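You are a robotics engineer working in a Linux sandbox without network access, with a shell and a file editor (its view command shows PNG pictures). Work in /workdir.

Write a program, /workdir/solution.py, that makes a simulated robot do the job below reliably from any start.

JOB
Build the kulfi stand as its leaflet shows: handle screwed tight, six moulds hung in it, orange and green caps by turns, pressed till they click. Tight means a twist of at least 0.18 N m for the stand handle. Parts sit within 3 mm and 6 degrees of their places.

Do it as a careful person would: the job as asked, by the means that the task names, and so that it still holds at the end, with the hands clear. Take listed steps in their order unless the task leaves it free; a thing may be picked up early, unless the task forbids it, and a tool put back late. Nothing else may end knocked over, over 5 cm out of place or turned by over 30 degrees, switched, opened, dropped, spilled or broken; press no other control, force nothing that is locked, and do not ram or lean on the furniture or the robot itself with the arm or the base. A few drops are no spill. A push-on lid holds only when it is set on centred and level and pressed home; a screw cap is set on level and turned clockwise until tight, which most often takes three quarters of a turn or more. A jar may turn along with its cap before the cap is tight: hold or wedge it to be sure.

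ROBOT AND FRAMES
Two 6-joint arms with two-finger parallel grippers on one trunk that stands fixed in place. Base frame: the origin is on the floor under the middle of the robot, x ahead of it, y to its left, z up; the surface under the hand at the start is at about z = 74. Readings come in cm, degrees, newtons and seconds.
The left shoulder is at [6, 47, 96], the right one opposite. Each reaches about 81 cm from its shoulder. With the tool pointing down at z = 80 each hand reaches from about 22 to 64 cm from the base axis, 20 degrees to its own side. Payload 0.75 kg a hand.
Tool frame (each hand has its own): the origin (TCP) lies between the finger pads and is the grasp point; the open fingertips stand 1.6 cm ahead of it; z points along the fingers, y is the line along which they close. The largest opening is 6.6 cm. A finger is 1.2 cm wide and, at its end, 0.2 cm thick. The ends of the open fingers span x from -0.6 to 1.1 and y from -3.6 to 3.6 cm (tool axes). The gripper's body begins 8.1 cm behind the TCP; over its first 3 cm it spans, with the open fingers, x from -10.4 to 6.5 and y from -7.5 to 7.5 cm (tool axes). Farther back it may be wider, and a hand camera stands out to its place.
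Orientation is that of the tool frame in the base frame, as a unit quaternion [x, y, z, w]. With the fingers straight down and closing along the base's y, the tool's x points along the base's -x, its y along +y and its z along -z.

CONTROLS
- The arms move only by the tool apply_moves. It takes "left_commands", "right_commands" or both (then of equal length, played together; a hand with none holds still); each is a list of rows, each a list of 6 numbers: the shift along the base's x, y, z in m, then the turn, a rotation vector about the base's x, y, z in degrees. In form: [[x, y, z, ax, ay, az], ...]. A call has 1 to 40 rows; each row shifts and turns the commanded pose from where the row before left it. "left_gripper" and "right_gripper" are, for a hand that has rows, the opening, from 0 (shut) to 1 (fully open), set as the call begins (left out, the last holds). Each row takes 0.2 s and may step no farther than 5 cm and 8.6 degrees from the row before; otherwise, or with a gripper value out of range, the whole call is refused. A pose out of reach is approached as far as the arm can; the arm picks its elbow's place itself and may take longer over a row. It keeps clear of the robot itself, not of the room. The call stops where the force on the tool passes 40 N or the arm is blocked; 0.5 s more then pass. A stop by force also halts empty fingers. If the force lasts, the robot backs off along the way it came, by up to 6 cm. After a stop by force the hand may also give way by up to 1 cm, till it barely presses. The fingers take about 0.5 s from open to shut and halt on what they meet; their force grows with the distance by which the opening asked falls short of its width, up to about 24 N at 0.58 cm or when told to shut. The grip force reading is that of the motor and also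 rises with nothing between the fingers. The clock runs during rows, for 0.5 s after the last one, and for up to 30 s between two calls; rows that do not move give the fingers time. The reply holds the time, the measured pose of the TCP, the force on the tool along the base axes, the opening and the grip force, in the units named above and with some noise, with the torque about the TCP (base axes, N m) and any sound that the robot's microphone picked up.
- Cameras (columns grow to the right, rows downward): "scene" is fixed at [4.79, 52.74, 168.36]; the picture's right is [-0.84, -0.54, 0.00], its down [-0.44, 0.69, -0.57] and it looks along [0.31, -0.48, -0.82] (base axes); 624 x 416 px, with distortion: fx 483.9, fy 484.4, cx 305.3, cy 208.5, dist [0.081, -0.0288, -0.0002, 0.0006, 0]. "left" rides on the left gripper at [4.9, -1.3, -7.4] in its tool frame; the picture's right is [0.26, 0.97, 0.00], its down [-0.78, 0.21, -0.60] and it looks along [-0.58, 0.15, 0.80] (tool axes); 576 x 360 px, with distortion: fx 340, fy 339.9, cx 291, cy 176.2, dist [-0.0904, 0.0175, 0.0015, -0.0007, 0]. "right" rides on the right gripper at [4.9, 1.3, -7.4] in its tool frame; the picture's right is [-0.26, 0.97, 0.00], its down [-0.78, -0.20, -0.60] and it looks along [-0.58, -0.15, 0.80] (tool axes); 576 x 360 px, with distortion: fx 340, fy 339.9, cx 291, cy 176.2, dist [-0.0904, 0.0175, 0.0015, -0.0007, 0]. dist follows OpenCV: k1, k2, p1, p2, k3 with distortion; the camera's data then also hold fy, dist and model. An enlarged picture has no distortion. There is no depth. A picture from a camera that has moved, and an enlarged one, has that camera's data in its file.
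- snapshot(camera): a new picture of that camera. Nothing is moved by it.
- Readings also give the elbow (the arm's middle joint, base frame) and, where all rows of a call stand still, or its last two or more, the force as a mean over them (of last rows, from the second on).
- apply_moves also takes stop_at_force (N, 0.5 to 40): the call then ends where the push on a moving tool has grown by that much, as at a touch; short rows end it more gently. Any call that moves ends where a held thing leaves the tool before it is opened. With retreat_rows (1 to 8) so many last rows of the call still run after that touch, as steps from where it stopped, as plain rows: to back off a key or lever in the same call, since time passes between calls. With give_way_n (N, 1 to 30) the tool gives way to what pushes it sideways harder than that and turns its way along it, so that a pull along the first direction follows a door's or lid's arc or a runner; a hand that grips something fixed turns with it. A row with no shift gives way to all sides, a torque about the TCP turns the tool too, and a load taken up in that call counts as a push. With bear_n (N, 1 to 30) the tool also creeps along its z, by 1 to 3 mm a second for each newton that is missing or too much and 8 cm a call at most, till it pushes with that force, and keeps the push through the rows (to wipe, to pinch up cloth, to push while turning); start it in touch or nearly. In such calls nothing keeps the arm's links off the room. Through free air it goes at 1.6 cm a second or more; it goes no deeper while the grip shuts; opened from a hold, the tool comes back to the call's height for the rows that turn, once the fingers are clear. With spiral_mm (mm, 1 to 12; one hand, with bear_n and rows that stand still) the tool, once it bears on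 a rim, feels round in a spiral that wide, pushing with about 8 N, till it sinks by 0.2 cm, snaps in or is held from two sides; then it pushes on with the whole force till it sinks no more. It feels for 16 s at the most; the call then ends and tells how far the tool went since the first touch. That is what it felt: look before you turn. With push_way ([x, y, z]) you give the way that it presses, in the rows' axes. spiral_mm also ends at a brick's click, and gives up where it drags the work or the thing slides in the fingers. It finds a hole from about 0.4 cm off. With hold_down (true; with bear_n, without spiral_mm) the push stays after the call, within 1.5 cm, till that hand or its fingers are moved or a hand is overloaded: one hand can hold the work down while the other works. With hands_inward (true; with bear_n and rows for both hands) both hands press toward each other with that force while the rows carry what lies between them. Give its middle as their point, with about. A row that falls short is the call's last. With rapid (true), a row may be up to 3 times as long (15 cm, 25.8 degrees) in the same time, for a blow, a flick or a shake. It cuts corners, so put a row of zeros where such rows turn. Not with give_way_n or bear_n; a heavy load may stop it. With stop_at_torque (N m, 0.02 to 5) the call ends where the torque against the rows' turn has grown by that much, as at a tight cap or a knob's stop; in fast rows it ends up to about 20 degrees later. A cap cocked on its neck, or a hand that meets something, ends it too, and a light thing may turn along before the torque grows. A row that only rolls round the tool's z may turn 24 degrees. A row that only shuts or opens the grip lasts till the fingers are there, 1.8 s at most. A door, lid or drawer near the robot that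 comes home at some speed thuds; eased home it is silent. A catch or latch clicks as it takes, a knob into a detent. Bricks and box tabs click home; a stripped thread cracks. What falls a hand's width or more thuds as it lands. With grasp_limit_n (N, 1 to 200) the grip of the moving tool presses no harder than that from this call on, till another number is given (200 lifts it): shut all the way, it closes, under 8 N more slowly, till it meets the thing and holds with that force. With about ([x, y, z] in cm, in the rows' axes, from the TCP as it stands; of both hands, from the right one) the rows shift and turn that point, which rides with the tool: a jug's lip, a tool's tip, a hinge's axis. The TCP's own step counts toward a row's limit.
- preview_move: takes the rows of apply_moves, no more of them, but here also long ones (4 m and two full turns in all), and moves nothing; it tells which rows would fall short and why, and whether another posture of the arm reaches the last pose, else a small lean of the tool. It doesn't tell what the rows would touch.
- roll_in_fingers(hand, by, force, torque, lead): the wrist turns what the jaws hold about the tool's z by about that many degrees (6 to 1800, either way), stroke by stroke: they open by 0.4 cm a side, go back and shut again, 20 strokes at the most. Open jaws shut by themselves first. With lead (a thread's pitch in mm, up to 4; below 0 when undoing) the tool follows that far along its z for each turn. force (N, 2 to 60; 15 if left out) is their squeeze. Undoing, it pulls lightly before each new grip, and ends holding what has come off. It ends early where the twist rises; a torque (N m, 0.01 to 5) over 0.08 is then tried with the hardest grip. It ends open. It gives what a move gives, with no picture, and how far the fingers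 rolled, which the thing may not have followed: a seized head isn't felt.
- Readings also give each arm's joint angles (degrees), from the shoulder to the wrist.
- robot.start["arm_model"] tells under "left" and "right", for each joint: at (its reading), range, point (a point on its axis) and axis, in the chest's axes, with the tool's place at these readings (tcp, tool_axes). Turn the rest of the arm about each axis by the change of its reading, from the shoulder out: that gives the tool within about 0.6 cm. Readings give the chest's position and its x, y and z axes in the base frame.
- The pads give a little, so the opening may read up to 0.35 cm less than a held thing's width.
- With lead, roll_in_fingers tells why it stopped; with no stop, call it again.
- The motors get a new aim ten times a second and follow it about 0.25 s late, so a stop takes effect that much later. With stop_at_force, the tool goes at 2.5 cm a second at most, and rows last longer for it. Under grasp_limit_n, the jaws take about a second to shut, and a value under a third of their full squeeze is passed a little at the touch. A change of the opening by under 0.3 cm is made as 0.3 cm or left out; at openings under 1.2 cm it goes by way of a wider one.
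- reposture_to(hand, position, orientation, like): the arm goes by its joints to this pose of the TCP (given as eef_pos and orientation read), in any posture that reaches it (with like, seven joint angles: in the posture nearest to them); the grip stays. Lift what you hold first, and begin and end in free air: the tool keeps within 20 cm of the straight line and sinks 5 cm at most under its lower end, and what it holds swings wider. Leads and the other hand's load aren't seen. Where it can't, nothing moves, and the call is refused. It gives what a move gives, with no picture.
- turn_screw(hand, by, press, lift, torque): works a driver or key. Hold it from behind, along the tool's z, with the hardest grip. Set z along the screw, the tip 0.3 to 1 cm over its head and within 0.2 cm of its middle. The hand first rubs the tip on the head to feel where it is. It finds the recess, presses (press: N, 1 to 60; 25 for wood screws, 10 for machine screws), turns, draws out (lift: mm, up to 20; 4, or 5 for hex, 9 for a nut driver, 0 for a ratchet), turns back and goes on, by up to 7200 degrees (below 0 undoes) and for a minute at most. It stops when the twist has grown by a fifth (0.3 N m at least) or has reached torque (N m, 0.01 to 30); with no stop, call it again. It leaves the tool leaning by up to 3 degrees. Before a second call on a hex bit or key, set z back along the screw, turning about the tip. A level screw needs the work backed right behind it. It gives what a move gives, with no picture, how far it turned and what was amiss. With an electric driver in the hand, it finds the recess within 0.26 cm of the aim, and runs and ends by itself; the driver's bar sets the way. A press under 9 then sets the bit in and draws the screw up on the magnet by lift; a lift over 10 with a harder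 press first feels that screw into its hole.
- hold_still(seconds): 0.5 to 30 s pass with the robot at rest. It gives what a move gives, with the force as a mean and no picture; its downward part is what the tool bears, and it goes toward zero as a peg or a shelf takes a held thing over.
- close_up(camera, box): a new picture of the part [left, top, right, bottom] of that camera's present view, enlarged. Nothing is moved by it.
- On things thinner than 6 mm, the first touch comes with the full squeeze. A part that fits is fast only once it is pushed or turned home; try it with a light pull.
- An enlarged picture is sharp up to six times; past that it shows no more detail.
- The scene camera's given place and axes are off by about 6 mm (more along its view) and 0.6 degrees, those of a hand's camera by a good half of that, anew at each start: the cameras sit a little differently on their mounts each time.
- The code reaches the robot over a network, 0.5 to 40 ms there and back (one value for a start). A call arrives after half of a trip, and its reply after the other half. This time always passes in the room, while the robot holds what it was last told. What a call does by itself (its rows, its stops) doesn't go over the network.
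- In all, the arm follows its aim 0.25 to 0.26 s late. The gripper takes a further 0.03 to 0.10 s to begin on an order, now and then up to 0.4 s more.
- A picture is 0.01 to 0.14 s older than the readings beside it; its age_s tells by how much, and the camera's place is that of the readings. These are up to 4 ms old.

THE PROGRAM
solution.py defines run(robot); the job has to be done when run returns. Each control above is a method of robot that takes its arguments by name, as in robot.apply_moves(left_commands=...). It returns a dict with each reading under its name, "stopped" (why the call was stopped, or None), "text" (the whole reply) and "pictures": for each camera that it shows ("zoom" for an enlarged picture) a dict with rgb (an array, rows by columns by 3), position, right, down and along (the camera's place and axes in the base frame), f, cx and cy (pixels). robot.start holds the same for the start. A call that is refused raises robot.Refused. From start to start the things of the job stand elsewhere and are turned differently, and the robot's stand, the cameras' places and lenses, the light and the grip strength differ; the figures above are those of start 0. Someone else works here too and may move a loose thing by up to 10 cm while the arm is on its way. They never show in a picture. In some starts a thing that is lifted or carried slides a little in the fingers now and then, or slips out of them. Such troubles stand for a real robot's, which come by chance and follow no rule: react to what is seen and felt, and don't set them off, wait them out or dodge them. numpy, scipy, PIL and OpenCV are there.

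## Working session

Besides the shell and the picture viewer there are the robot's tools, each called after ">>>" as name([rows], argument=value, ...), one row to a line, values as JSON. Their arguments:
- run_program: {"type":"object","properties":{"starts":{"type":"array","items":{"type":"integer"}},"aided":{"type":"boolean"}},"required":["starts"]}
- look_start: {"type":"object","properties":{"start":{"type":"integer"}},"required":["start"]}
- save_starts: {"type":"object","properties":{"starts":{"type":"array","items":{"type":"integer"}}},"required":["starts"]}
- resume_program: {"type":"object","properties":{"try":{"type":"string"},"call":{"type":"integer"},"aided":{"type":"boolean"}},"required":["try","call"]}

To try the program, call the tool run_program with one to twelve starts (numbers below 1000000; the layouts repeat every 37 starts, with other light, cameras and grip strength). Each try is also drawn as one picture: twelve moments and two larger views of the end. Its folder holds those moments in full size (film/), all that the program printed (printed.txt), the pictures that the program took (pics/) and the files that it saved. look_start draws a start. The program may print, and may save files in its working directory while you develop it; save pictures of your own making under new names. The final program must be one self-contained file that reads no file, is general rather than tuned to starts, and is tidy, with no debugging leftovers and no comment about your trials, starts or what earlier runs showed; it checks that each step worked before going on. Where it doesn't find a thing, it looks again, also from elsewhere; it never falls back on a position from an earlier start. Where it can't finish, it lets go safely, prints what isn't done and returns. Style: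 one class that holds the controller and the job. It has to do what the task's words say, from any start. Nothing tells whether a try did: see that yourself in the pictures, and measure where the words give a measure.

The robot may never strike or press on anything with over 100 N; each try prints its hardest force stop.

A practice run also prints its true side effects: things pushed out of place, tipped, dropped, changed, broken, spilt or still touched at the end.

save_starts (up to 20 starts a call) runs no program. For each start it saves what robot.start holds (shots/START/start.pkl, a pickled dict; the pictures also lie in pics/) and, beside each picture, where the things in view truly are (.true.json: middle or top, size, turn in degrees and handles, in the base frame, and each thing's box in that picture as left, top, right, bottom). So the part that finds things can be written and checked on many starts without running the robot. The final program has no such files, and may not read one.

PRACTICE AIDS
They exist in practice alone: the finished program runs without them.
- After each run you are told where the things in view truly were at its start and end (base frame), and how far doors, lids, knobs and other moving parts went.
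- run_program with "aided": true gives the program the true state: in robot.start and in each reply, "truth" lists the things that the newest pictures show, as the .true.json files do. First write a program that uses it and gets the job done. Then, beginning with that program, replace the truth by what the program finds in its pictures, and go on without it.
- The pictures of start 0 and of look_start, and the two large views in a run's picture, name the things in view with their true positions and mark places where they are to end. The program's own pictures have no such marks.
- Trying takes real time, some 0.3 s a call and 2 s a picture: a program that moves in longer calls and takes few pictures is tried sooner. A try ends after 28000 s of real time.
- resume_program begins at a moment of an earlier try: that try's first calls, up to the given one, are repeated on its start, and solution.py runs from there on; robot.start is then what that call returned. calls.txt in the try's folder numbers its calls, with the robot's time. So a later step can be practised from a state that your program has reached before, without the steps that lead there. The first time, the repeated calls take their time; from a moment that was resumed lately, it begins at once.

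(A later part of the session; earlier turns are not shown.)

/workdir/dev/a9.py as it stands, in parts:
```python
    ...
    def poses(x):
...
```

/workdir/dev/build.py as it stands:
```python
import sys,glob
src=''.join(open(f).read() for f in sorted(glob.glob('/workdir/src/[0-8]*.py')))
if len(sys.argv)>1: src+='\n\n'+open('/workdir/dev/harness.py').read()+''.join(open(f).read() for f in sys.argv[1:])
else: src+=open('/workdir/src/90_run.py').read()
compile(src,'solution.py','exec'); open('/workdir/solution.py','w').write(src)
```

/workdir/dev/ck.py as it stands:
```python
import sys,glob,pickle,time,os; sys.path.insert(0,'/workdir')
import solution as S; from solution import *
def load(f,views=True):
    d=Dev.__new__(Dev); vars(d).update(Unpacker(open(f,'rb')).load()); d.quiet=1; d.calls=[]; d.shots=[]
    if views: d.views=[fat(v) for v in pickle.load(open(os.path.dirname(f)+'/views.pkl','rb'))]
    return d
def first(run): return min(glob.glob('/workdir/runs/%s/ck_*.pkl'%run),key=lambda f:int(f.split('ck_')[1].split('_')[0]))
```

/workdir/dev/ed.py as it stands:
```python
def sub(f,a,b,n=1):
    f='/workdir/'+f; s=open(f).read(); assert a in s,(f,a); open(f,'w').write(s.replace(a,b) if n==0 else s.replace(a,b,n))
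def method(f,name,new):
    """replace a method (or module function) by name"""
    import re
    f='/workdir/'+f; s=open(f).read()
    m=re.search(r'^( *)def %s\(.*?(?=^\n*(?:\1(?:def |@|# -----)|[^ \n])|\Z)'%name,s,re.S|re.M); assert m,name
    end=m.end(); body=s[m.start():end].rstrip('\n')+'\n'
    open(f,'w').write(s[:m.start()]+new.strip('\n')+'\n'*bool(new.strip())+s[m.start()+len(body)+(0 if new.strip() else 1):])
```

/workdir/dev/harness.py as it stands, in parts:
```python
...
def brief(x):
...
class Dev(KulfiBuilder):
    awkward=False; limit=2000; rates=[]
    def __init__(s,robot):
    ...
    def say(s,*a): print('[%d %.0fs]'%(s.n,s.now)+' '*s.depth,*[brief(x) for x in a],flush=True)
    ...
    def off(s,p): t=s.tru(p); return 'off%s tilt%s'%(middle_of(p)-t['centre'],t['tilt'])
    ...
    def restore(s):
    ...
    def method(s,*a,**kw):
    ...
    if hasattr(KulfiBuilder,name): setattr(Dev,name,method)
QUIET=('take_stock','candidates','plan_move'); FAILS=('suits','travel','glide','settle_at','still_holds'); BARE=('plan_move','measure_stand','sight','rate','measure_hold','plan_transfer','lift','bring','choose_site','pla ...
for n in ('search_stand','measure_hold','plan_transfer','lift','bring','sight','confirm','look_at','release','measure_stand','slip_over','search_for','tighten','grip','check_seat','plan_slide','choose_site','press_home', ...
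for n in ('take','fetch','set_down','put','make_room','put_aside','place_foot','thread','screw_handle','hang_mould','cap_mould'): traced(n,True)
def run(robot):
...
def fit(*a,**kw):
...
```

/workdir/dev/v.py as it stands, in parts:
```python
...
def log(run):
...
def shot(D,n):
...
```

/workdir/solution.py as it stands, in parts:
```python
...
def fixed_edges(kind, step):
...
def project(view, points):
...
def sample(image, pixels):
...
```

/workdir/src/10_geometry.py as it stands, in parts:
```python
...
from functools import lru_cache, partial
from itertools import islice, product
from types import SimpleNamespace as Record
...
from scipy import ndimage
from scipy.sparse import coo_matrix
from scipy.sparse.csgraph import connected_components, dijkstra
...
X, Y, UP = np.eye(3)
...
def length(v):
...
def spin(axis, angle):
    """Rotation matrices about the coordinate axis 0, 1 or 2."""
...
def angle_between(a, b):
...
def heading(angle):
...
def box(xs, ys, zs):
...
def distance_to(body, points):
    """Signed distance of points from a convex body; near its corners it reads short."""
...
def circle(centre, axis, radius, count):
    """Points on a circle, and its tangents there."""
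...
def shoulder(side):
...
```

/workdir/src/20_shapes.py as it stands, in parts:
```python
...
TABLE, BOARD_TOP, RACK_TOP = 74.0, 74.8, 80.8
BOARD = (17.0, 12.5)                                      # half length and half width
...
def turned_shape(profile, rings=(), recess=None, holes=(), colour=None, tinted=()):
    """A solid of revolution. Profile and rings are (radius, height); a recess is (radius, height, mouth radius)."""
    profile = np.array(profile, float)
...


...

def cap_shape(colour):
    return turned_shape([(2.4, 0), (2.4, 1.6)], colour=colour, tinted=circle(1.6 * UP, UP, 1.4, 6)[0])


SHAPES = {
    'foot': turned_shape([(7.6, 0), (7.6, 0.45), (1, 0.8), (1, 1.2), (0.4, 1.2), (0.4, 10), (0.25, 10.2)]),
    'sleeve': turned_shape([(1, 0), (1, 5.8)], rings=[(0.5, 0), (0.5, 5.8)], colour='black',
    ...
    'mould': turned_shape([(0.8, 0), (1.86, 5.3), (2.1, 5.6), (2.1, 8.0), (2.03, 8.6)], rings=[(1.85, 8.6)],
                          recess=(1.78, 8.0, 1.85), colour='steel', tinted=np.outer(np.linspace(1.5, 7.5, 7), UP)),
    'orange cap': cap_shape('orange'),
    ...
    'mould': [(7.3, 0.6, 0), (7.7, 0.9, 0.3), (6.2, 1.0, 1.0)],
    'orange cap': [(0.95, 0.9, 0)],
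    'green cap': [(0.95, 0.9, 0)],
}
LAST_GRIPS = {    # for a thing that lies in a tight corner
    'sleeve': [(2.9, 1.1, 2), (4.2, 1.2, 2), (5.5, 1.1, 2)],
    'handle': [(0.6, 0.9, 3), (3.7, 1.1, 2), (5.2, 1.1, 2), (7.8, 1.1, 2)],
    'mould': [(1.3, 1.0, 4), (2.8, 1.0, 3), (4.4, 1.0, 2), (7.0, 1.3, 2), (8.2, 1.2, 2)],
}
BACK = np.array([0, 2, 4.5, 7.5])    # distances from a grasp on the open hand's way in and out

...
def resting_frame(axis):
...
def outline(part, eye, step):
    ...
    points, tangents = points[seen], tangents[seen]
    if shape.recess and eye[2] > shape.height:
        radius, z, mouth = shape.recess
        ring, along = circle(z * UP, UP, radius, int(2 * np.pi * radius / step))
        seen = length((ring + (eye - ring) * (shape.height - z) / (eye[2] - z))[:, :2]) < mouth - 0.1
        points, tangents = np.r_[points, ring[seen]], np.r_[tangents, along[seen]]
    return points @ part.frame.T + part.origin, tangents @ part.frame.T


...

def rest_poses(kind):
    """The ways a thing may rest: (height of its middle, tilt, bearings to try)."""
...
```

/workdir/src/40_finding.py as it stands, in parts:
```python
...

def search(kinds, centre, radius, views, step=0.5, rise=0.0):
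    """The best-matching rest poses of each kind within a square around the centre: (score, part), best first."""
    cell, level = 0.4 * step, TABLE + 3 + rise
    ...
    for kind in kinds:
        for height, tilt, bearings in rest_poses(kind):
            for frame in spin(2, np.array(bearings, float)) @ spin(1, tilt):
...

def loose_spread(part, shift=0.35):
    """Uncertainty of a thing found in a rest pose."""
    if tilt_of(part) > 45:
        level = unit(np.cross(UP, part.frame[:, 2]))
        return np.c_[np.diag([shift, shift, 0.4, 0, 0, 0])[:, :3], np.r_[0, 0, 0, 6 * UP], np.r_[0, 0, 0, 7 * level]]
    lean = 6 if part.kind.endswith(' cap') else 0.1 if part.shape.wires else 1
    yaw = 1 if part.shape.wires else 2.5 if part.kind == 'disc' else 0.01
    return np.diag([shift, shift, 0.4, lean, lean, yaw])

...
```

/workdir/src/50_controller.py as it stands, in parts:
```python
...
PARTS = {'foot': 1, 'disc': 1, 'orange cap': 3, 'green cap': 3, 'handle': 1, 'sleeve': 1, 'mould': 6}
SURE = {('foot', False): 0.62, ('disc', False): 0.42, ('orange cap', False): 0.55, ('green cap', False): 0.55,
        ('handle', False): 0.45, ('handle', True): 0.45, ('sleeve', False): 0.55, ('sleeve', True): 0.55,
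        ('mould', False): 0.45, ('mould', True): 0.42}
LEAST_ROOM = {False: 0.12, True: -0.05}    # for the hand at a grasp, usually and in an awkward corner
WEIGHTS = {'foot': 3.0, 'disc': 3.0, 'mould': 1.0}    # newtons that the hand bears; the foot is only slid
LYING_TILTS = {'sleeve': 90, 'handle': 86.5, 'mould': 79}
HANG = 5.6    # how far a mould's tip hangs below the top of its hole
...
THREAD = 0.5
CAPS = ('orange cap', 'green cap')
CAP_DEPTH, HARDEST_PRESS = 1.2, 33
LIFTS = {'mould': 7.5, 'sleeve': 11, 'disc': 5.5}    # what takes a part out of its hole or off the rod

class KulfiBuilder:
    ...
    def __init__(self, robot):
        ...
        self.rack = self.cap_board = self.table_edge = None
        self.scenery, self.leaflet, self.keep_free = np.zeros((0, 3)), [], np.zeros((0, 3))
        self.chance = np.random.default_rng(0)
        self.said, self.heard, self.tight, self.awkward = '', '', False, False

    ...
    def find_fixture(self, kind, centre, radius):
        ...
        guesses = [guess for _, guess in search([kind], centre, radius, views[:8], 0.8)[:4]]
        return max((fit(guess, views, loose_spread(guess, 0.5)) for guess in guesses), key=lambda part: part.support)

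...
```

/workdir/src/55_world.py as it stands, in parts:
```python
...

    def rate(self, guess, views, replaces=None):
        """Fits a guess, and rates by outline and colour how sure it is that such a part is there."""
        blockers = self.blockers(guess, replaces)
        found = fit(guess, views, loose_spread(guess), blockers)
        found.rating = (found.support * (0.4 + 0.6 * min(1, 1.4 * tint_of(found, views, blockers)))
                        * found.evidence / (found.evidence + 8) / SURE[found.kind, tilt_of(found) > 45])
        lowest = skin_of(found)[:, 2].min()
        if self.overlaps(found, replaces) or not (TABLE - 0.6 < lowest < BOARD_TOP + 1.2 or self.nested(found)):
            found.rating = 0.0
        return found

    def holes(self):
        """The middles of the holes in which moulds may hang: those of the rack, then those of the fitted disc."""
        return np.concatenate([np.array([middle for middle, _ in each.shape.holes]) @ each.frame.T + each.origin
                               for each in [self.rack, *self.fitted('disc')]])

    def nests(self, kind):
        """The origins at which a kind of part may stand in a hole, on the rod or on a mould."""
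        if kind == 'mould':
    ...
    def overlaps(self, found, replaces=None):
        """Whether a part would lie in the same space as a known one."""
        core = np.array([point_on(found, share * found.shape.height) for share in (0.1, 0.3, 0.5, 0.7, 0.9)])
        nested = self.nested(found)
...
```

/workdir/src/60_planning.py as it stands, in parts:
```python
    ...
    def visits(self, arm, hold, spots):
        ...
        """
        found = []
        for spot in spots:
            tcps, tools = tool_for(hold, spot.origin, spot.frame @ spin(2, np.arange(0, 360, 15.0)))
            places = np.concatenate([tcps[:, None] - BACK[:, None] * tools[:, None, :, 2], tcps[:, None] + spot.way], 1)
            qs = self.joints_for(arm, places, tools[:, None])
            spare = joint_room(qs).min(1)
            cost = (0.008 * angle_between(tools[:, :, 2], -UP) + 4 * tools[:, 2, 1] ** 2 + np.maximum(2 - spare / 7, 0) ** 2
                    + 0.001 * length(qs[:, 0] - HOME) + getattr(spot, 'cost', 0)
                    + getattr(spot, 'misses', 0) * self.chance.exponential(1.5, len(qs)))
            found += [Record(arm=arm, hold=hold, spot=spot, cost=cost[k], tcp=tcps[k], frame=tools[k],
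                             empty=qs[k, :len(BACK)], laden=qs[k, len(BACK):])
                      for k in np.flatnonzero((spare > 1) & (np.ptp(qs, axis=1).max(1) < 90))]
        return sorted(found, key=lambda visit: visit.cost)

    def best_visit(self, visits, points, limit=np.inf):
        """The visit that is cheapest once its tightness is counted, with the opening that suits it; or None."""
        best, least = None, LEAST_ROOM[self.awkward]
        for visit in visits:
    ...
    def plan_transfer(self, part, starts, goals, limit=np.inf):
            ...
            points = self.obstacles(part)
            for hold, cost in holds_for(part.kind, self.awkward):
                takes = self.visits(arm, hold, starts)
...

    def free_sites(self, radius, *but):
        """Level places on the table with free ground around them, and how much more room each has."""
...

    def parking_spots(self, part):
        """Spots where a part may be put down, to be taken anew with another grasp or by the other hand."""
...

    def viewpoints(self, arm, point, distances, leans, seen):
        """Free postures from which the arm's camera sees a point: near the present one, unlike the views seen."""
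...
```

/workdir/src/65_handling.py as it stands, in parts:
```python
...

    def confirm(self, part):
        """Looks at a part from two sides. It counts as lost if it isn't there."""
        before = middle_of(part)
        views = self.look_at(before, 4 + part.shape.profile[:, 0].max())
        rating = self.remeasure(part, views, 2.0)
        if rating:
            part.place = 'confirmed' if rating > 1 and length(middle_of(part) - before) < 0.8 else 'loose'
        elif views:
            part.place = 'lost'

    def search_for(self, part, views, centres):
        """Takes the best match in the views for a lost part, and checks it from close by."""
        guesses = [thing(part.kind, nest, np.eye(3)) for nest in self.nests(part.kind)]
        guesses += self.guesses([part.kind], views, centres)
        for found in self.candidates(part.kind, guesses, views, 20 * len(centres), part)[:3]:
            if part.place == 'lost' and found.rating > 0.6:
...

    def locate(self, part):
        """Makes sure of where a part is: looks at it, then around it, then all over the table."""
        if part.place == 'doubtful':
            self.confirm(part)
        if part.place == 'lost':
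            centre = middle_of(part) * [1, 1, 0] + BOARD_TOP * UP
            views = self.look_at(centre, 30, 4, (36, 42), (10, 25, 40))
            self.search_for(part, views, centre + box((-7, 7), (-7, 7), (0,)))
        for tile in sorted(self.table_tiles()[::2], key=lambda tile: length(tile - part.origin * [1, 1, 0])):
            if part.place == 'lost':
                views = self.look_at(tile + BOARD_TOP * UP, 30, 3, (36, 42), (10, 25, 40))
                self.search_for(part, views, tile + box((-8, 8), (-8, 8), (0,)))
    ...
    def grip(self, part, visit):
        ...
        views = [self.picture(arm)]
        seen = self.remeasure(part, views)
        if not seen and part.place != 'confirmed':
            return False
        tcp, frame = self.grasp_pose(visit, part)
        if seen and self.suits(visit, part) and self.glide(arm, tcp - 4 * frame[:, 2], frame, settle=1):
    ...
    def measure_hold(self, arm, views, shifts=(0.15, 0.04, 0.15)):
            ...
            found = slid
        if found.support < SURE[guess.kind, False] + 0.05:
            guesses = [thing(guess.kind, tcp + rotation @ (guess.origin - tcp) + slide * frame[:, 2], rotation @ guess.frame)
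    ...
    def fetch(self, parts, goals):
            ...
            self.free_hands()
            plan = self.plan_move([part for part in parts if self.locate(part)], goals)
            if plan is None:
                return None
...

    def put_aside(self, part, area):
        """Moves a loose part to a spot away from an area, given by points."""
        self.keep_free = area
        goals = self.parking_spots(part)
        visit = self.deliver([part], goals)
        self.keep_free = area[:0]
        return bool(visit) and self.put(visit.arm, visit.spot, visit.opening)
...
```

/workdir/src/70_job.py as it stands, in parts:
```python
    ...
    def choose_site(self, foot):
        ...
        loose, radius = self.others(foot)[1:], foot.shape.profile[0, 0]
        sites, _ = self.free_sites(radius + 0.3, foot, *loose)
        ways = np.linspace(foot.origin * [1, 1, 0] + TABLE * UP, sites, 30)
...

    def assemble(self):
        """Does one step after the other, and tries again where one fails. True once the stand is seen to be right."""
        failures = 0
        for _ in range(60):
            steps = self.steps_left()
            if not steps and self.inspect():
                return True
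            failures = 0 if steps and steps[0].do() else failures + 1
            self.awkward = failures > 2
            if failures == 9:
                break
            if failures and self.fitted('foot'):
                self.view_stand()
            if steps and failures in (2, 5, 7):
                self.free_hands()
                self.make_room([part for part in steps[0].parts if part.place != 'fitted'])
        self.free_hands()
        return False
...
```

```bash
cd /workdir && python3 - <<'EOF'
import sys; sys.path.insert(0,'dev')
from ed import *
S='src/20_shapes.py'
sub(S,'''"""A solid of revolution. Profile and rings are (radius, height); a recess is (radius, height, mouth radius)."""''',
 '''"""A solid of revolution. Profile, rings and the two ends of a recess, floor and mouth, are (radius, height)."""''')
method(S,'cap_shape','''
def cap_shape(colour):
    return turned_shape([(2.4, 0), (2.4, 1.6)], rings=[(2.15, 0)], recess=[(2.15, 1.3), (2.15, 0)], colour=colour,
                        tinted=circle(1.6 * UP, UP, 1.4, 6)[0])
''')
sub(S,"recess=(1.78, 8.0, 1.85), colour='steel', tinted=np.outer(np.linspace(1.5, 7.5, 7), UP)),","recess=[(1.78, 8.0), (1.85, 8.6)], colour='steel',\n                          tinted=np.outer(np.linspace(1.5, 7.5, 7), UP)),")
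sub(S,'''    if shape.recess and eye[2] > shape.height:
        radius, z, mouth = shape.recess
        ring, along = circle(z * UP, UP, radius, int(2 * np.pi * radius / step))
        seen = length((ring + (eye - ring) * (shape.height - z) / (eye[2] - z))[:, :2]) < mouth - 0.1
''','''    if shape.recess:
        (radius, z), (mouth, level) = shape.recess
        ring, along = circle(z * UP, UP, radius, int(2 * np.pi * radius / step))
        share = (level - z) / (eye[2] - z)
        seen = (length((ring + (eye - ring) * share)[:, :2]) < mouth - 0.1) & (0 < share < 1)
''')
sub(S,'''    'orange cap': [(0.95, 0.9, 0)],
    'green cap': [(0.95, 0.9, 0)],
}''','''    **dict.fromkeys(CAPS, [(0.95, 0.9, 0)]),
}''')
sub(S,'''(8.2, 1.2, 2)],
}''','''(8.2, 1.2, 2)],
    **dict.fromkeys(CAPS, [(0.55, 1.1, 2), (1.1, 1.1, 2)]),
}''')
sub(S,'''LAST_GRIPS = {    # for a thing that lies in a tight corner''','''LAST_GRIPS = {    # for a thing that lies in a tight corner or upside down''')
sub(S,'''SHAPES = {
''','''CAPS = ('orange cap', 'green cap')
SHAPES = {
''')
sub('src/50_controller.py','''CAPS = ('orange cap', 'green cap')
''','')
sub(S,'''def rest_poses(kind):''','''def flipped(part):
    return thing(part.kind, top_of(part), part.frame @ spin(0, 180))


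def fallen_poses(kind):
    """The ways a thing may rest against something or upside down, like those of rest_poses."""
    shape = SHAPES[kind]
    return [((TABLE + BOARD_TOP) / 2 - ((shape.skin - shape.height / 2 * UP) @ spin(1, tilt)[2]).min(), tilt,
             np.arange(0, 360 if tilt < 180 else 1, 15)) for tilt in (22, 45, 67, 90, 112, 135, 157, 180)]


def rest_poses(kind):''')
F='src/40_finding.py'
sub(F,'''def search(kinds, centre, radius, views, step=0.5, rise=0.0):
    """The best-matching rest poses''','''def search(kinds, centre, radius, views, step=0.5, poses=rest_poses, rise=0.0):
    """The best-matching poses''')
sub(F,"in rest_poses(kind):","in poses(kind):")
sub(F,'''    found = []
    for kind in kinds:
        chosen = [index for index, trial in enumerate(trials) if trial.kind == kind]
        for upright in (True, False):
            group = np.array([index for index in chosen if (tilt_of(trials[index]) < 1) == upright], int)
            if not len(group):
                continue
            best = score[group].max(0)
            for i, j in np.argwhere(best == ndimage.maximum_filter(best, int(2.5 / step) | 1)):
                trial = trials[group[score[group, i, j].argmax()]]
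                found.append((best[i, j], thing(kind, trial.origin + [offsets[i], offsets[j], 0], trial.frame)))
''','''    found = []
    for _, group in groupby(range(len(trials)), lambda index: (trials[index].kind, round(tilt_of(trials[index])))):
        group = list(group)
        best = score[group].max(0)
        for i, j in np.argwhere(best == ndimage.maximum_filter(best, int(2.5 / step) | 1)):
            trial = trials[group[score[group, i, j].argmax()]]
            found.append((best[i, j], thing(trial.kind, trial.origin + [offsets[i], offsets[j], 0], trial.frame)))
''')
sub('src/10_geometry.py','from itertools import islice, product','from itertools import groupby, islice, product')
method(F,'loose_spread','''
def loose_spread(part, shift=0.35):
    """Uncertainty of a thing found at rest."""
    lean = 6.5 if part.kind in CAPS or tilt_of(part) > 10 else 0.1 if part.shape.wires else 1
    yaw = 1 if part.shape.wires else 2.5 if part.kind == 'disc' else 0.01
    return block_diag(np.diag([shift, shift, 0.4]), resting_frame(part.frame[:, 2]) * [lean, lean, yaw])
''')
sub('src/10_geometry.py','from scipy.sparse import coo_matrix','from scipy.linalg import block_diag\nfrom scipy.sparse import coo_matrix')
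C='src/50_controller.py'
sub(C,'''SURE = {('foot', False): 0.62, ('disc', False): 0.42, ('orange cap', False): 0.55, ('green cap', False): 0.55,
        ('handle', False): 0.45, ('handle', True): 0.45, ('sleeve', False): 0.55, ('sleeve', True): 0.55,
        ('mould', False): 0.45, ('mould', True): 0.42}
''','''SURE = {'foot': 0.62, 'disc': 0.42, 'handle': 0.45, 'sleeve': 0.55, 'mould': 0.44, **dict.fromkeys(CAPS, 0.55)}
FALLS = ((fallen_poses, 0), (rest_poses, 1.6), (rest_poses, 6), (rest_poses, 7.2))    # also on a cap, the rack, the disc
''')
sub(C,"LYING_TILTS = {'sleeve': 90, 'handle': 86.5, 'mould': 79}","LYING_TILTS = {'sleeve': 90, 'handle': 86.5, 'mould': 79, **dict.fromkeys(CAPS, 90)}")
sub(C,"self.said, self.heard, self.tight, self.awkward = '', '', False, False","self.said, self.heard, self.tight, self.failures = '', '', False, 0")
sub('src/65_handling.py',"SURE[guess.kind, False]","SURE[guess.kind]",0)
W='src/55_world.py'
method(W,'rate','''
    def rate(self, guess, views, replaces=None):
        """Fits a guess, and rates by outline and colour how sure it is that such a part is there."""
        blockers = self.blockers(guess, replaces)
        found = fit(guess, views, loose_spread(guess), blockers)
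        found.rating = (found.support * (0.4 + 0.6 * min(1, 1.4 * tint_of(found, views, blockers)))
                        * found.evidence / (found.evidence + 8) / SURE[found.kind])
        if self.overlaps(found, replaces) or not self.rests(found, replaces):
            found.rating = 0.0
        return found

    def rests(self, found, replaces):
        """Whether something bears a part where it is found."""
        skin = skin_of(found)
        lowest = skin[skin[:, 2].argmin()]
        return lowest[2] > TABLE - 0.6 and (lowest[2] < BOARD_TOP + 1.2 or self.nested(found) or any(
            distance_to(body, skin).min() < 0.5 for body in bodies_of(self.others(replaces))))
''')
method(W,'holes','''
    def holes(self):
        """The middles of the holes in which moulds may hang: the rack's, then the disc's once that is screwed down."""
        return np.concatenate([np.array([middle for middle, _ in each.shape.holes]) @ each.frame.T + each.origin
                               for each in [self.rack] + self.fitted('disc') * self.tight])
''')
sub(W,"core = np.array([point_on(found, share * found.shape.height) for share in (0.1, 0.3, 0.5, 0.7, 0.9)])","core = np.linspace(point_on(found, 0.7), point_on(found, found.shape.height - 0.7), 5)")
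method(W,'guesses','''
    def guesses(self, kinds, views, centres, poses=rest_poses, rise=0.0):
        """Poses that match the views in the squares around the centres, best first."""
        found = []
        for centre in centres:
            best = views_of(np.array([*centre[:2], TABLE + 2 + rise]), views, 6)
            found += search(kinds, centre, 8, best, poses=poses, rise=rise)[:25 * len(kinds)] if best else []
        return [guess for _, guess in sorted(found, key=lambda entry: -entry[0])]
''')
H='src/65_handling.py'
method(H,'confirm','''
    def confirm(self, part):
        """Looks at a part from two sides, and at a cap for its open side. It counts as lost if it isn't there."""
        before = middle_of(part)
        views = self.look_at(before, 4 + part.shape.profile[:, 0].max())
        if part.kind in CAPS:
            self.remeasure(part, views, 2.0)
            sides = [self.rate(guess, views, part) for guess in (part, flipped(part))]
            self.move_to(part, max(sides, key=lambda found: (found.support - 0.45) * found.evidence))
        rating = self.remeasure(part, views, 2.0)
        if rating:
            part.place = 'confirmed' if rating > 1 and length(middle_of(part) - before) < 0.8 else 'loose'
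        elif views:
            part.place = 'lost'
''')
method(H,'search_for','''
    def search_for(self, part, centre):
        """Looks for a lost part around a place: as parts usually rest, then as it may have fallen."""
        views = self.look_at(centre * [1, 1, 0] + BOARD_TOP * UP, 30, 4, (36, 42), (10, 25, 40))
        centres = centre + box((-8, 8), (-8, 8), (0,))
        for ways in (((rest_poses, 0),), FALLS):
            found = self.candidates(part.kind, [thing(part.kind, nest, np.eye(3)) for nest in self.nests(part.kind)],
                                    views, 12, part)
            for way in ways:
                found += self.candidates(part.kind, self.guesses([part.kind], views, centres, *way), views, 60, part)
            for best in sorted(found, key=lambda each: -each.rating)[:3]:
                if best.rating > 0.6:
                    self.move_to(part, best)
                    self.confirm(part)
                if part.place != 'lost':
                    return
''')
method(H,'locate','''
    def locate(self, part):
        """Makes sure of where a part is: looks at it, then around it, then all over the table."""
        if part.place == 'doubtful':
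            self.confirm(part)
        last = middle_of(part)
        for centre in [last, *sorted(self.table_tiles()[::2], key=lambda tile: length((tile - last)[:2]))]:
            if part.place == 'lost':
                self.search_for(part, centre)
        return part.place != 'lost'
''')
sub(H,'''        seen = self.remeasure(part, views)
        if not seen and part.place != 'confirmed':
            return False
''','''        seen = self.remeasure(part, views)
        if part.place != 'confirmed' and (not seen or angle_between(part.frame[:, 2], visit.spot.frame[:, 2]) > 7):
            return False
''')
sub(H,'''            plan = self.plan_move([part for part in parts if self.locate(part)], goals)
''','''            found = [part for part in parts if self.locate(part)]
            plan = self.plan_move(found, goals) or (self.plan_clearing(found, goals) if self.failures else None)
''')
method(H,'put_aside','''
    def put_aside(self, part, area):
        """Moves a loose part to a spot away from an area, given by points."""
        visit = self.deliver([part], self.parking_spots(part, area))
        return bool(visit) and self.put(visit.arm, visit.spot, visit.opening)
''')
method(H,'make_room','')
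P='src/60_planning.py'
sub(P,"LEAST_ROOM[self.awkward]","LEAST_ROOM[self.is_stuck()]")
sub(P,"holds_for(part.kind, self.awkward)","holds_for(part.kind, self.is_stuck())")
sub(P,'''    def best_visit(self''','''    def is_stuck(self):
        """Whether it is time for tight and unusual grasps."""
        return self.failures > 1

    def best_visit(self''')
method(P,'free_sites','''
    def free_sites(self, radius, points):
        """Level places on the table that are clear of the points within a radius, and how much more room each has."""
        edge = self.table_edge
        sites = box(np.arange(radius + 0.7, 42, 1.0), np.arange(-45, 46, 1.0), (0,)) @ edge.frame.T + edge.origin
        rims = self.ground(sites[:, None] + (radius + 0.2) * heading(np.arange(0, 360, 15.0)))
        sites[:, 2] = rims[:, 0]
        sites = sites[(np.ptp(rims, axis=1) == 0) & ((sites - self.rack.origin) @ self.rack.frame[:, 1] < BOARD[1])
                      & ((sites - self.cap_board.origin) @ self.cap_board.frame[:, 1] > -BOARD[1])]
        spare = KDTree(points[:, :2]).query(sites[:, :2])[0] - radius
        return sites[spare > 0.4], spare[spare > 0.4]
''')
method(P,'parking_spots','''
    def parking_spots(self, part, area=()):
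        """Spots away from an area where a part may be put down, to be taken anew with another grasp or hand.

        A cap is stood on its rim only to turn it over.
        """
        lying = part.kind in LYING_TILTS and (part.kind not in CAPS or tilt_of(part) > 100)
        radius = max(part.shape.height / 2 + 1 if lying else 0, part.shape.profile[:, 0].max() + 0.3)
        frames = [] if part.kind == 'mould' else [np.eye(3)]
        frames += list(spin(2, np.arange(0, 360, 45.0)) @ spin(1, LYING_TILTS[part.kind])) if lying else []
        sites, spare = self.free_sites(radius, np.array([*self.obstacles(part), *area]))
        left, right = (length((sites - shoulder(arm.side))[:, :2]) for arm in self.arms)
        cost = 0.1 * np.maximum(3 - spare, 0) ** 2 + 0.2 * np.maximum(self.table_edge.origin[0] + 10 - sites[:, 0], 0)
        spots = self.hole_spots(hole for hole in self.free_holes(part)
                                if part.kind == 'mould' and all(length((hole - point)[:2]) > 2.5 for point in area))
        for reach in [np.maximum(left, right), left, right][:len(sites)] * (2 if lying else 5):
            best = (cost + 0.1 * np.maximum(reach - 45, 0)).argmin()
            for frame in frames:
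                offset = part.shape.height / 2 * frame[:, 2] * [1, 1, 0] + (part.shape.skin @ frame[2]).min() * UP
                spots.append(thing(part.kind, sites[best] - offset, frame, way=np.outer([1, 4], UP)))
            cost = cost + 5 * (length(sites - sites[best]) < (8 if lying else 4))
        return spots
''')
sub(P,'''    def viewpoints(self''','''    def plan_clearing(self, parts, goals):
        """The move of a loose neighbour that is in the way of taking one of the parts, or None."""
        for part in parts:
            skin = KDTree(skin_of(part))
            near = sorted((other for other in self.others(part)[1:] if other.place != 'fitted' and other.kind != 'foot'),
                          key=lambda other: skin.query(skin_of(other))[0].min())[:4]
            area = middle_of(part) + box(range(-9, 10, 3), range(-9, 10, 3), (0,))
            everything = self.parts
            for count, other in enumerate(near, 1):
                self.parts = [each for each in everything if not any(each is gone for gone in near[:count])]
                helps = self.plan_move([part], goals)
                self.parts = everything
                plan = helps and self.plan_transfer(other, self.spots_of(other), self.parking_spots(other, area))
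                if plan:
                    return Record(part=other, direct=False, **vars(plan))
                if helps:
                    break
        return None

    def viewpoints(self''')
J='src/70_job.py'
sub(J,"sites, _ = self.free_sites(radius + 0.3, foot, *loose)","sites, _ = self.free_sites(radius + 0.3, self.obstacles(foot, *loose))")
method(J,'assemble','''
    def assemble(self):
        """Does one step after the other, and tries again where one fails. True once the stand is seen to be right."""
        for _ in range(60):
            steps = self.steps_left()
            if not steps and self.inspect():
                return True
            self.failures = 0 if steps and steps[0].do() else self.failures + 1
            if self.failures == 9:
                break
            if self.failures and self.fitted('foot'):
                self.view_stand()
            if self.failures in (2, 4, 6):
                self.free_hands()
        self.free_hands()
        return False
''')
sub(C,"self.scenery, self.leaflet, self.keep_free = np.zeros((0, 3)), [], np.zeros((0, 3))","self.scenery, self.leaflet = np.zeros((0, 3)), []")
sub('dev/harness.py',"awkward=False; limit=2000","failures=0; limit=2000")
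sub('dev/harness.py',"QUIET=('take_stock','candidates','plan_move')","QUIET=('take_stock','candidates','plan_move','plan_clearing')")
sub('dev/harness.py',"BARE=('plan_move',","BARE=('plan_clearing','plan_move',")
EOF
cat > dev/x10.py <<'EOF'
def experiment(d):
    d.__class__=Full; d.last_ck=0; d.restore(); d.failures=2
    for cap in d.unfitted(*CAPS)[:2]:
        ups=d.parking_spots(cap)
        goals=[thing(cap.kind,s.origin+1.6*UP,spin(1,180),way=s.way) for s in ups]
        real=d.parking_spots
        d.parking_spots=lambda part,area=():real(Record(**{**vars(part),'frame':spin(1,180)}),area) if part is cap else real(part,area)
        others=d.others
        d.others=lambda *but:others(*but,cap) if any(getattr(b,'misses',None) is not None and b.origin is cap.origin for b in but) else others(*but)
        v=d.deliver([cap],goals)
        del d.parking_spots,d.others
        if v: d.put(v.arm,v.spot,v.opening)
        d.free_hands(); d.confirm(cap); d.say('flipped',cap,cap.place,d.off(cap))
    d.failures=0; d.steps_left()
EOF
python3 dev/build.py dev/full.py dev/x10.py; ls runs/028_start3/ck_*press*
```

```text
runs/028_start3/ck_571_press.pkl
runs/028_start3/ck_616_press.pkl
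runs/028_start3/ck_680_press.pkl
runs/028_start3/ck_688_press.pkl
runs/028_start3/ck_727_press.pkl
runs/028_start3/ck_775_press.pkl
runs/028_start3/ck_826_press.pkl
runs/028_start3/ck_872_press.pkl
```

>>> resume_program(try="028_start3", call=727, aided=true)

```text
start 3: the program ran to its end; ended at 837 s after 0 calls; force stops 0; side effects: none; picture: runs/030_start3/film.png
truly, at the start (base frame, cm): kulfi stand foot middle [56.6, 2.8, 79.1], turned -98.0 degrees; black sleeve middle [49.8, 40.8, 77.7], turned 128.0 degrees; holed disc middle [63.0, -25.0, 75.8], turned -90.0 degrees; kulfi mould middle [51.4, 33.5, 79.5], turned 91.0 degrees; kulfi mould middle [59.4, 33.7, 79.5], turned 91.0 degrees; kulfi mould middle [67.4, 33.9, 79.5], turned 91.0 degrees; kulfi mould middle [51.6, 25.5, 79.5], turned 91.0 degrees; kulfi mould middle [55.0, 15.6, 78.3], turned 11.0 degrees; kulfi mould middle [71.4, 18.0, 79.1], turned 34.0 degrees; stand handle middle [42.4, 29.3, 76.1], turned -138.0 degrees; orange cap middle [37.4, -12.1, 75.2], turned 0.0 degrees; green cap middle [40.2, -33.5, 75.6], turned 149.0 degrees; orange cap middle [37.9, -25.5, 75.5], turned -138.0 degrees; green cap middle [50.1, -11.2, 75.3], turned -166.0 degrees; orange cap middle [49.5, -25.0, 75.6], turned 90.0 degrees; green cap middle [49.5, -32.8, 75.6], turned 90.0 degrees
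truly, at the end (base frame, cm): kulfi stand foot middle [43.3, 7.7, 79.1], turned -104.0 degrees; black sleeve middle [43.3, 7.7, 78.1], turned 134.0 degrees; holed disc middle [43.3, 7.6, 82.0], turned -89.0 degrees; kulfi mould middle [43.4, 1.4, 80.1], turned 54.0 degrees; kulfi mould middle [38.0, 4.4, 80.1], turned 87.0 degrees; kulfi mould middle [48.7, 10.8, 80.1], turned 14.0 degrees; kulfi mould middle [37.9, 10.6, 80.1], turned 68.0 degrees; kulfi mould middle [48.8, 4.5, 80.1], turned 1.0 degrees; kulfi mould middle [43.3, 13.7, 80.1], turned -54.0 degrees; stand handle middle [43.3, 7.7, 87.2], turned 57.0 degrees; orange cap middle [43.3, 13.7, 84.0], turned -37.0 degrees; green cap middle [40.2, -33.5, 75.6], turned 149.0 degrees; orange cap middle [37.9, -25.5, 75.5], turned -138.0 degrees; green cap middle [37.9, 10.6, 84.0], turned 148.0 degrees; orange cap middle [49.5, -25.0, 75.6], turned 90.0 degrees; green cap middle [40.7, -8.5, 74.8], turned 100.0 degrees
```

```bash
cd /workdir && grep -v '^$' runs/030_start3/printed.txt | cut -c1-170 | tail -20
```

```text
[727 837s] RESTORED /workdir/runs/028_start3/ck_727_press.pkl
         ~~~~~~~~~~^^^
  File "solution.py", line 2305, in experiment
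    ups=d.parking_spots(cap)
  File "solution.py", line 1405, in parking_spots
    spots = self.hole_spots(hole for hole in self.free_holes(part)
                                             ~~~~~~~~~~~~~~~^^^^^^
  File "solution.py", line 1156, in free_holes
    return [hole for hole in self.holes() if all(length(hole - mould) > 3 for mould in moulds)]
                             ~~~~~~~~~~^^
  File "solution.py", line 1131, in holes
    for each in [self.rack] + self.fitted('disc') * self.tight])
                              ~~~~~~~~~~~~~~~~~~~~^~~~~~~~~~~~
TypeError: can't multiply sequence by non-int of type 'numpy.bool'
[727 837s] real 0 s, cpu 1 s
```

```bash
cd /workdir && python3 - <<'EOF'
import sys; sys.path.insert(0,'dev')
from ed import *
sub('src/55_world.py',"[self.rack] + self.fitted('disc') * self.tight","[self.rack] + (self.fitted('disc') if self.tight else [])")
EOF
python3 dev/build.py dev/full.py dev/x10.py; cd dev; cat > t25.py <<'EOF'
from ck import *
d=load('/workdir/runs/028_start3/ck_727_press.pkl',False); d.failures=2
cap=d.unfitted(*CAPS)[1]; mould=d.fitted('mould')[0]
goal=[thing(cap.kind,top_of(mould)-1.2*UP,np.eye(3),way=np.outer([1.5,4],UP))]
for cap in d.unfitted(*CAPS):
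    d.move_to(cap,flipped(cap)); t=time.time()
    p=d.plan_move([cap],goal); print(brief(cap),brief(p),p and brief(p.put.spot),round(time.time()-t)); d.move_to(cap,flipped(cap))
EOF
python3 t25.py
```

```text
orange cap[ 49.18 -24.9   75.82] t179.0 plan(9.35 visit(right lean130 tilt49 az111 c0.57 o6.4) -> visit(right lean130 tilt40 az135 c5.22 o6.4)) orange cap[ 46.5  -28.43  77.2 ] t90.0 31
orange cap[ 37.57 -25.43  75.73] t165.5 plan(7.30 visit(right lean-130 tilt38 az-152 c0.46 o6.4) -> visit(right lean-130 tilt40 az90 c5.28 o6.4)) orange cap[ 48.49 -34.44  77.2 ] t90.0 31
green cap[40.32 -8.39 75.18] t179.9 plan(8.97 visit(right lean130 tilt50 az-92 c2.19 o6.4) -> visit(right lean130 tilt40 az-90 c5.22 o6.4)) green cap[ 48.49 -34.44  77.2 ] t90.0 32
green cap[ 39.91 -33.41  75.84] t178.4 plan(8.45 visit(right lean-135 tilt45 az104 c1.00 o6.4) -> visit(right lean-135 tilt45 az90 c5.33 o6.4)) green cap[ 44.49 -34.43  77.2 ] t90.0 31
```

>>> resume_program(try="028_start3", call=727, aided=true)

```text
start 3: the program ran to its end; ended at 1075 s after 143 calls; force stops 0; side effects: none; picture: runs/031_start3/film.png
truly, at the start (base frame, cm): kulfi stand foot middle [56.6, 2.8, 79.1], turned -98.0 degrees; black sleeve middle [49.8, 40.8, 77.7], turned 128.0 degrees; holed disc middle [63.0, -25.0, 75.8], turned -90.0 degrees; kulfi mould middle [51.4, 33.5, 79.5], turned 91.0 degrees; kulfi mould middle [59.4, 33.7, 79.5], turned 91.0 degrees; kulfi mould middle [67.4, 33.9, 79.5], turned 91.0 degrees; kulfi mould middle [51.6, 25.5, 79.5], turned 91.0 degrees; kulfi mould middle [55.0, 15.6, 78.3], turned 11.0 degrees; kulfi mould middle [71.4, 18.0, 79.1], turned 34.0 degrees; stand handle middle [42.4, 29.3, 76.1], turned -138.0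 degrees; orange cap middle [37.4, -12.1, 75.2], turned 0.0 degrees; green cap middle [40.2, -33.5, 75.6], turned 149.0 degrees; orange cap middle [37.9, -25.5, 75.5], turned -138.0 degrees; green cap middle [50.1, -11.2, 75.3], turned -166.0 degrees; orange cap middle [49.5, -25.0, 75.6], turned 90.0 degrees; green cap middle [49.5, -32.8, 75.6], turned 90.0 degrees
truly, at the end (base frame, cm): kulfi stand foot middle [43.3, 7.7, 79.1], turned -104.0 degrees; holed disc middle [43.3, 7.6, 82.0], turned -89.0 degrees; kulfi mould middle [43.4, 1.4, 80.1], turned 54.0 degrees; kulfi mould middle [38.0, 4.4, 80.1], turned 87.0 degrees; kulfi mould middle [48.7, 10.8, 80.1], turned 14.0 degrees; kulfi mould middle [37.9, 10.6, 80.1], turned 68.0 degrees; kulfi mould middle [48.8, 4.5, 80.1], turned 1.0 degrees; kulfi mould middle [43.3, 13.7, 80.1], turned -54.0 degrees; stand handle middle [43.3, 7.7, 87.2], turned 57.0 degrees; orange cap middle [43.3, 13.7, 84.0], turned -37.0 degrees; green cap middle [40.4, -33.3, 75.6], turned 149.0 degrees; orange cap middle [45.0, -16.3, 75.6], turned 99.0 degrees; green cap middle [37.9, 10.6, 84.0], turned 148.0 degrees; orange cap middle [50.9, -30.5, 75.6], turned 162.0 degrees; green cap middle [40.7, -8.5, 74.8], turned 100.0 degrees; cap board middle [55.7, -24.9, 74.4], turned -90.0 degrees
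```

```bash
cd /workdir && W=140 ./q 031 3 0 2000 'look_at\|CHECKP\| sight\|lift = True\|take = True\| fetch = [lr]\|release\|resync\|> take' | head -70
```

```text
[727 837s] RESTORED /workdir/runs/028_start3/ck_727_press.pkl
[727 837s] > fetch [orange cap[49.18 -24.9 75.82] t1.0] [orange cap[47.54 -5.43 74.8] t180.0, orange cap[42.63 38.58 75.6] t180.0 ..15]
[727 837s] plan_move = plan(8.80 visit(right lean30 tilt30 az143 c0.34 o6.4) -> visit(right lean30 tilt60 az135 c8.09 o6.4))
[730 870s] rate orange cap[49.24 -24.85 75.84] t6.1 s0.91 r1.08 d0.05 n61 [-0.26 0.15 0.24]
[733 872s] rate orange cap[49.23 -24.86 75.76] t6.1 s0.84 r1.08 d0.03 n156 [-0.27 0.14 0.16]
[742 878s] grip = True
[744 880s] > set_down right [orange cap[46.5 -28.43 77.2] t90.0]
[745 880s] measure_hold = orange cap[49.41 -24.78 80.75] t2.5 s0.97 d0.03 off[-0.19 0.12 0.25] tilt1
[748 886s] measure_hold = orange cap[46.38 -28.25 81.22] t88.7 s0.95 d0.03 off[-0.32 0.15 0.32] tilt90
[748 886s] bring = visit(right lean33 tilt57 az135 c8.07 o6.4)
[748 886s] > put right orange cap[46.5 -28.43 77.2] t90.0 6.40
[752 890s] lower [47.06 -29. 77.05] = 0.48 F [-4.9 -5.3 8.6]
[758 894s] rate orange cap[46.57 -28.29 77.6] t84.9 s0.91 r1.49 d0.05 n70 [-0.43 0.31 0.4]
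[758 894s] put = True
[758 894s] set_down = True
[758 894s] plan_move = plan(4.47 visit(right lean120 tilt35 az134 c0.38 o6.4) -> visit(right lean120 tilt60 az-75 c0.65 o6.4))
[761 903s] rate orange cap[46.73 -28.45 77.47] t89.5 s0.71 r0.91 d0.07 n129 [-0.27 0.15 0.27]
[764 904s] rate orange cap[46.73 -28.45 77.46] t89.6 s0.74 r1.00 d0.04 n323 [-0.27 0.15 0.26]
[773 911s] grip = True
[776 913s] measure_hold = orange cap[47.07 -28.4 82.23] t90.2 s0.93 d0.04 off[-0.23 0.1 0.23] tilt90
[779 921s] measure_hold = orange cap[50.39 -30.45 79.64] t179.5 s0.87 d0.04 off[-0.31 0.15 0.24] tilt180
[779 921s] bring = visit(right lean120 tilt60 az-75 c1.34 o6.4)
[779 921s] > put right orange cap[50.49 -30.44 75.6] t180.0 6.40
[785 926s] lower [50.49 -30.44 76.25] = 0.40 F [-5.2 -1.2 7.3]
[791 930s] rate orange cap[50.43 -30.39 75.85] t179.9 s0.80 r0.55 d0.07 n129 [-0.27 0.21 0.25]
[791 930s] put = True
[798 937s] rate orange cap[50.43 -30.49 75.88] t179.4 s0.70 r1.16 d0.03 n445 [-0.27 0.11 0.28]
[798 937s] rate orange cap[50.43 -30.5 75.89] t179.5 s0.70 r1.16 d0.03 n445 [-0.27 0.1 0.29]
[798 937s] rate orange cap[50.44 -30.51 75.9] t0.2 s0.91 r1.05 d0.03 n254 [-0.26 0.09 0.3]
[798 937s] rate orange cap[50.44 -30.51 75.9] t0.2 s0.91 r1.05 d0.03 n254 [-0.26 0.09 0.3]
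[798 937s] confirm = None
[798 937s] flipped orange cap[50.44 -30.51 75.9] t0.2 confirmed off[-0.26 0.09 0.3] tilt180
[798 937s] > fetch [orange cap[37.57 -25.43 75.73] t14.5] [orange cap[47.54 -5.43 74.8] t180.0, orange cap[42.63 38.58 75.6] t180.0 ..15]
[798 937s] plan_move = plan(8.68 visit(right lean30 tilt16 az-176 c0.21 o6.4) -> visit(right lean30 tilt60 az135 c8.11 o6.4))
[802 975s] rate orange cap[37.66 -25.33 75.82] t10.7 s0.92 r1.50 d0.04 n70 [-0.24 0.17 0.42]
[805 977s] rate orange cap[37.66 -25.33 75.8] t10.9 s0.91 r1.58 d0.02 n176 [-0.24 0.17 0.4]
[810 981s] grip = True
[812 983s] > set_down right [orange cap[44.51 -24.43 77.2] t90.0]
[813 983s] measure_hold = orange cap[37.71 -25.26 80.25] t14.2 s0.98 d0.03 off[-0.29 0.14 0.25] tilt16
[816 989s] measure_hold = orange cap[44.42 -24.44 81.1] t89.9 s0.82 d0.03 off[-0.28 0.16 0.3] tilt91
[816 989s] bring = visit(right lean33 tilt57 az135 c8.08 o6.4)
[816 989s] > put right orange cap[44.51 -24.43 77.2] t90.0 6.40
[820 992s] lower [45.07 -24.99 77.05] = 0.43 F [-5.7 -5.6 10.1]
[826 996s] rate orange cap[44.57 -24.24 77.63] t83.5 s0.83 r1.35 d0.05 n72 [-0.43 0.26 0.43]
[826 996s] put = True
[826 996s] set_down = True
[826 996s] plan_move = plan(4.50 visit(right lean120 tilt37 az133 c0.39 o6.4) -> visit(right lean120 tilt60 az150 c0.67 o6.4))
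[829 1005s] rate orange cap[44.8 -24.5 77.59] t72.4 s0.50 r0.58 d0.11 n129 [-0.2 0. 0.39]
[829 1005s] grip = False
[829 1005s] take = False
[836 1010s] rate orange cap[44.72 -24.42 77.47] t89.8 s0.79 r1.41 d0.03 n322 [-0.28 0.08 0.27]
[836 1010s] rate orange cap[44.72 -24.42 77.47] t89.8 s0.80 r1.41 d0.03 n322 [-0.28 0.08 0.27]
[836 1010s] rate orange cap[44.72 -24.41 77.46] t90.6 s0.62 r0.89 d0.03 n350 [-0.28 0.09 0.26]
[836 1010s] rate orange cap[44.72 -24.42 77.47] t89.8 s0.79 r1.41 d0.03 n322 [-0.28 0.08 0.27]
[836 1010s] confirm = None
[836 1010s] plan_move = plan(5.35 visit(right lean130 tilt43 az123 c1.22 o6.4) -> visit(right lean130 tilt50 az-60 c0.57 o6.4))
[840 1044s] rate orange cap[44.8 -24.44 77.53] t90.4 s0.63 r0.68 d0.06 n140 [-0.2 0.06 0.33]
[845 1049s] grip = True
[848 1051s] measure_hold = orange cap[44.55 -24.33 81.99] t89.2 s0.77 d0.03 off[-0.25 0.07 0.29] tilt90
[853 1061s] measure_hold = orange cap[44.44 -16.41 79.46] t178.8 s0.82 d0.03 off[-0.26 0.09 0.26] tilt179
[853 1061s] bring = visit(right lean130 tilt50 az-60 c1.75 o6.4)
[853 1061s] > put right orange cap[44.52 -16.43 75.6] t180.0 6.40
[857 1064s] lower [44.52 -16.43 76.25] = 0.44 F [-6.1 -3. 7.8]
[863 1068s] rate orange cap[44.68 -16.26 75.96] t178.5 s0.78 r0.87 d0.06 n141 [-0.32 0.04 0.36]
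[863 1068s] put = True
[870 1075s] rate orange cap[44.58 -16.26 75.76] t178.3 s0.70 r0.91 d0.03 n444 [-0.42 0.04 0.16]
[870 1075s] rate orange cap[44.58 -16.26 75.76] t178.3 s0.70 r0.92 d0.03 n444 [-0.42 0.04 0.16]
[870 1075s] rate orange cap[44.58 -16.24 75.85] t0.3 s0.91 r0.97 d0.03 n253 [-0.42 0.06 0.25]
[870 1075s] rate orange cap[44.58 -16.24 75.85] t0.3 s0.90 r0.97 d0.03 n253 [-0.42 0.06 0.25]
[870 1075s] confirm = None
```

```bash
cd /workdir/dev && python3 - <<'EOF'
from v import *
D=log('031_start3'); print([n for n in D['by'] if 785<n<800 or n>860])
EOF
python3 v.py 031_start3 798r 798 870r 730r
```

```text
[791, 795, 798, 863, 867, 870]
```

View /workdir/tmp/a.png

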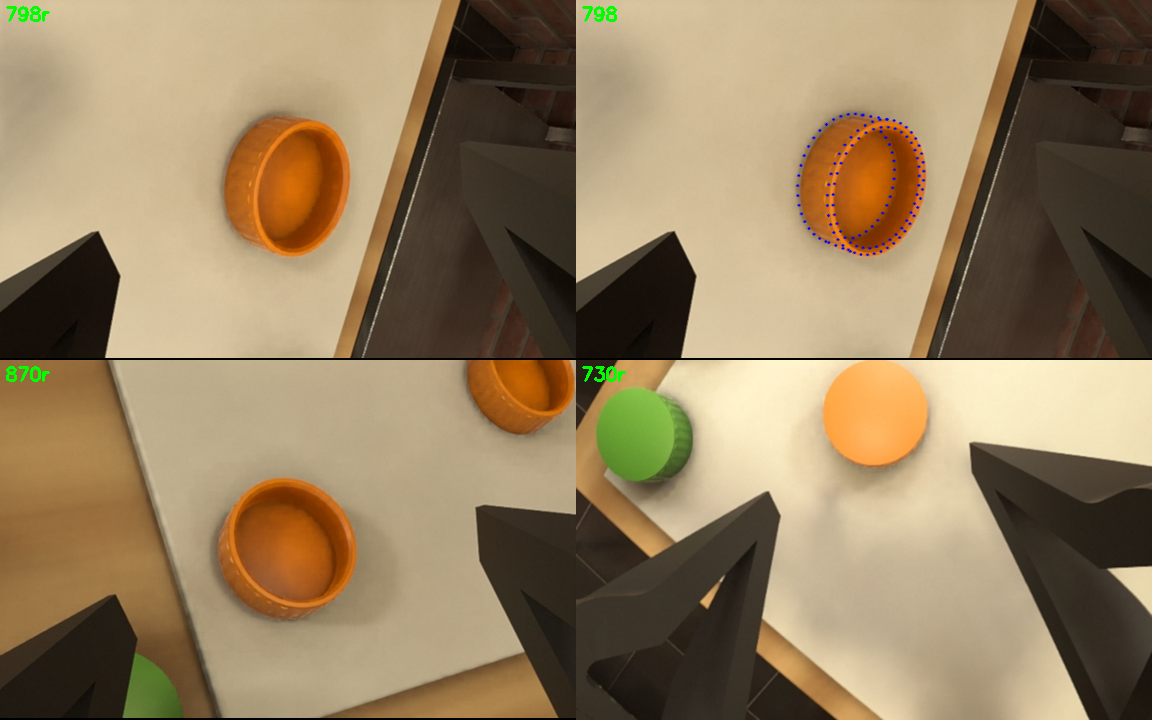

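```bash
cd /workdir/dev && cat > t26.py <<'EOF'
from v import *
import solution as S
D=log('031_start3')
def cap(n,c):
    v=shot(D,n); k,o,f,p=min(v.model,key=lambda m:length(m[1]-c)); return thing(k,o,f)
cases=[([795,798],[50.4,-30.5,76.6]),([867,870],[44.6,-16.3,76.6])]
for r,z in ((2.15,1.3),(2.15,1.45),(2.1,1.4),(2.1,1.5),(2.05,1.4),(2.2,1.45)):
    S.SHAPES['orange cap']=turned_shape([(2.4,0),(2.4,1.6)],rings=[(r,0)],recess=[(r,z),(r,0)],colour='orange',tinted=circle(1.6*UP,UP,1.4,6)[0]); fixed_edges.cache_clear()
    out=[]
    for ns,c in cases:
        g=cap(ns[-1],c); V=[shot(D,n) for n in ns]; f=fit(g,V,loose_spread(g)); out.append((round(f.support,2),f.evidence))
    print(r,z,out)
for n,c in ((798,[50.4,-30.5,76.6]),(795,[50.4,-30.5,76.6]),(730,[49.2,-24.9,75]),(791,[50.4,-30.5,76.6])):
    g=cap(n,c); v=shot(D,n); px=project(v,g.shape.tinted@g.frame.T+g.origin); print(n,sample(v.rgb,px[None])[0].tolist())
EOF
python3 t26.py
```

```text
2.15 1.3 [(np.float64(0.7), 445), (np.float64(0.7), 444)]
2.15 1.45 [(np.float64(0.7), 445), (np.float64(0.7), 444)]
2.1 1.4 [(np.float64(0.7), 445), (np.float64(0.7), 444)]
2.1 1.5 [(np.float64(0.7), 445), (np.float64(0.7), 444)]
2.05 1.4 [(np.float64(0.7), 445), (np.float64(0.7), 444)]
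2.2 1.45 [(np.float64(0.7), 445), (np.float64(0.7), 444)]
798 [[185, 102, 25], [171, 93, 26], [162, 79, 10], [203, 102, 5], [192, 96, 9], [237, 133, 34]]
795 [[161, 91, 46], [155, 94, 55], [80, 40, 11], [78, 37, 8], [166, 90, 36], [173, 97, 44]]
730 [[255, 169, 75], [254, 178, 93], [254, 176, 88], [254, 179, 90], [255, 189, 106], [255, 176, 84]]
791 [[114, 60, 18], [110, 59, 21], [106, 57, 21], [95, 50, 15], [109, 59, 21], [117, 63, 23]]
```

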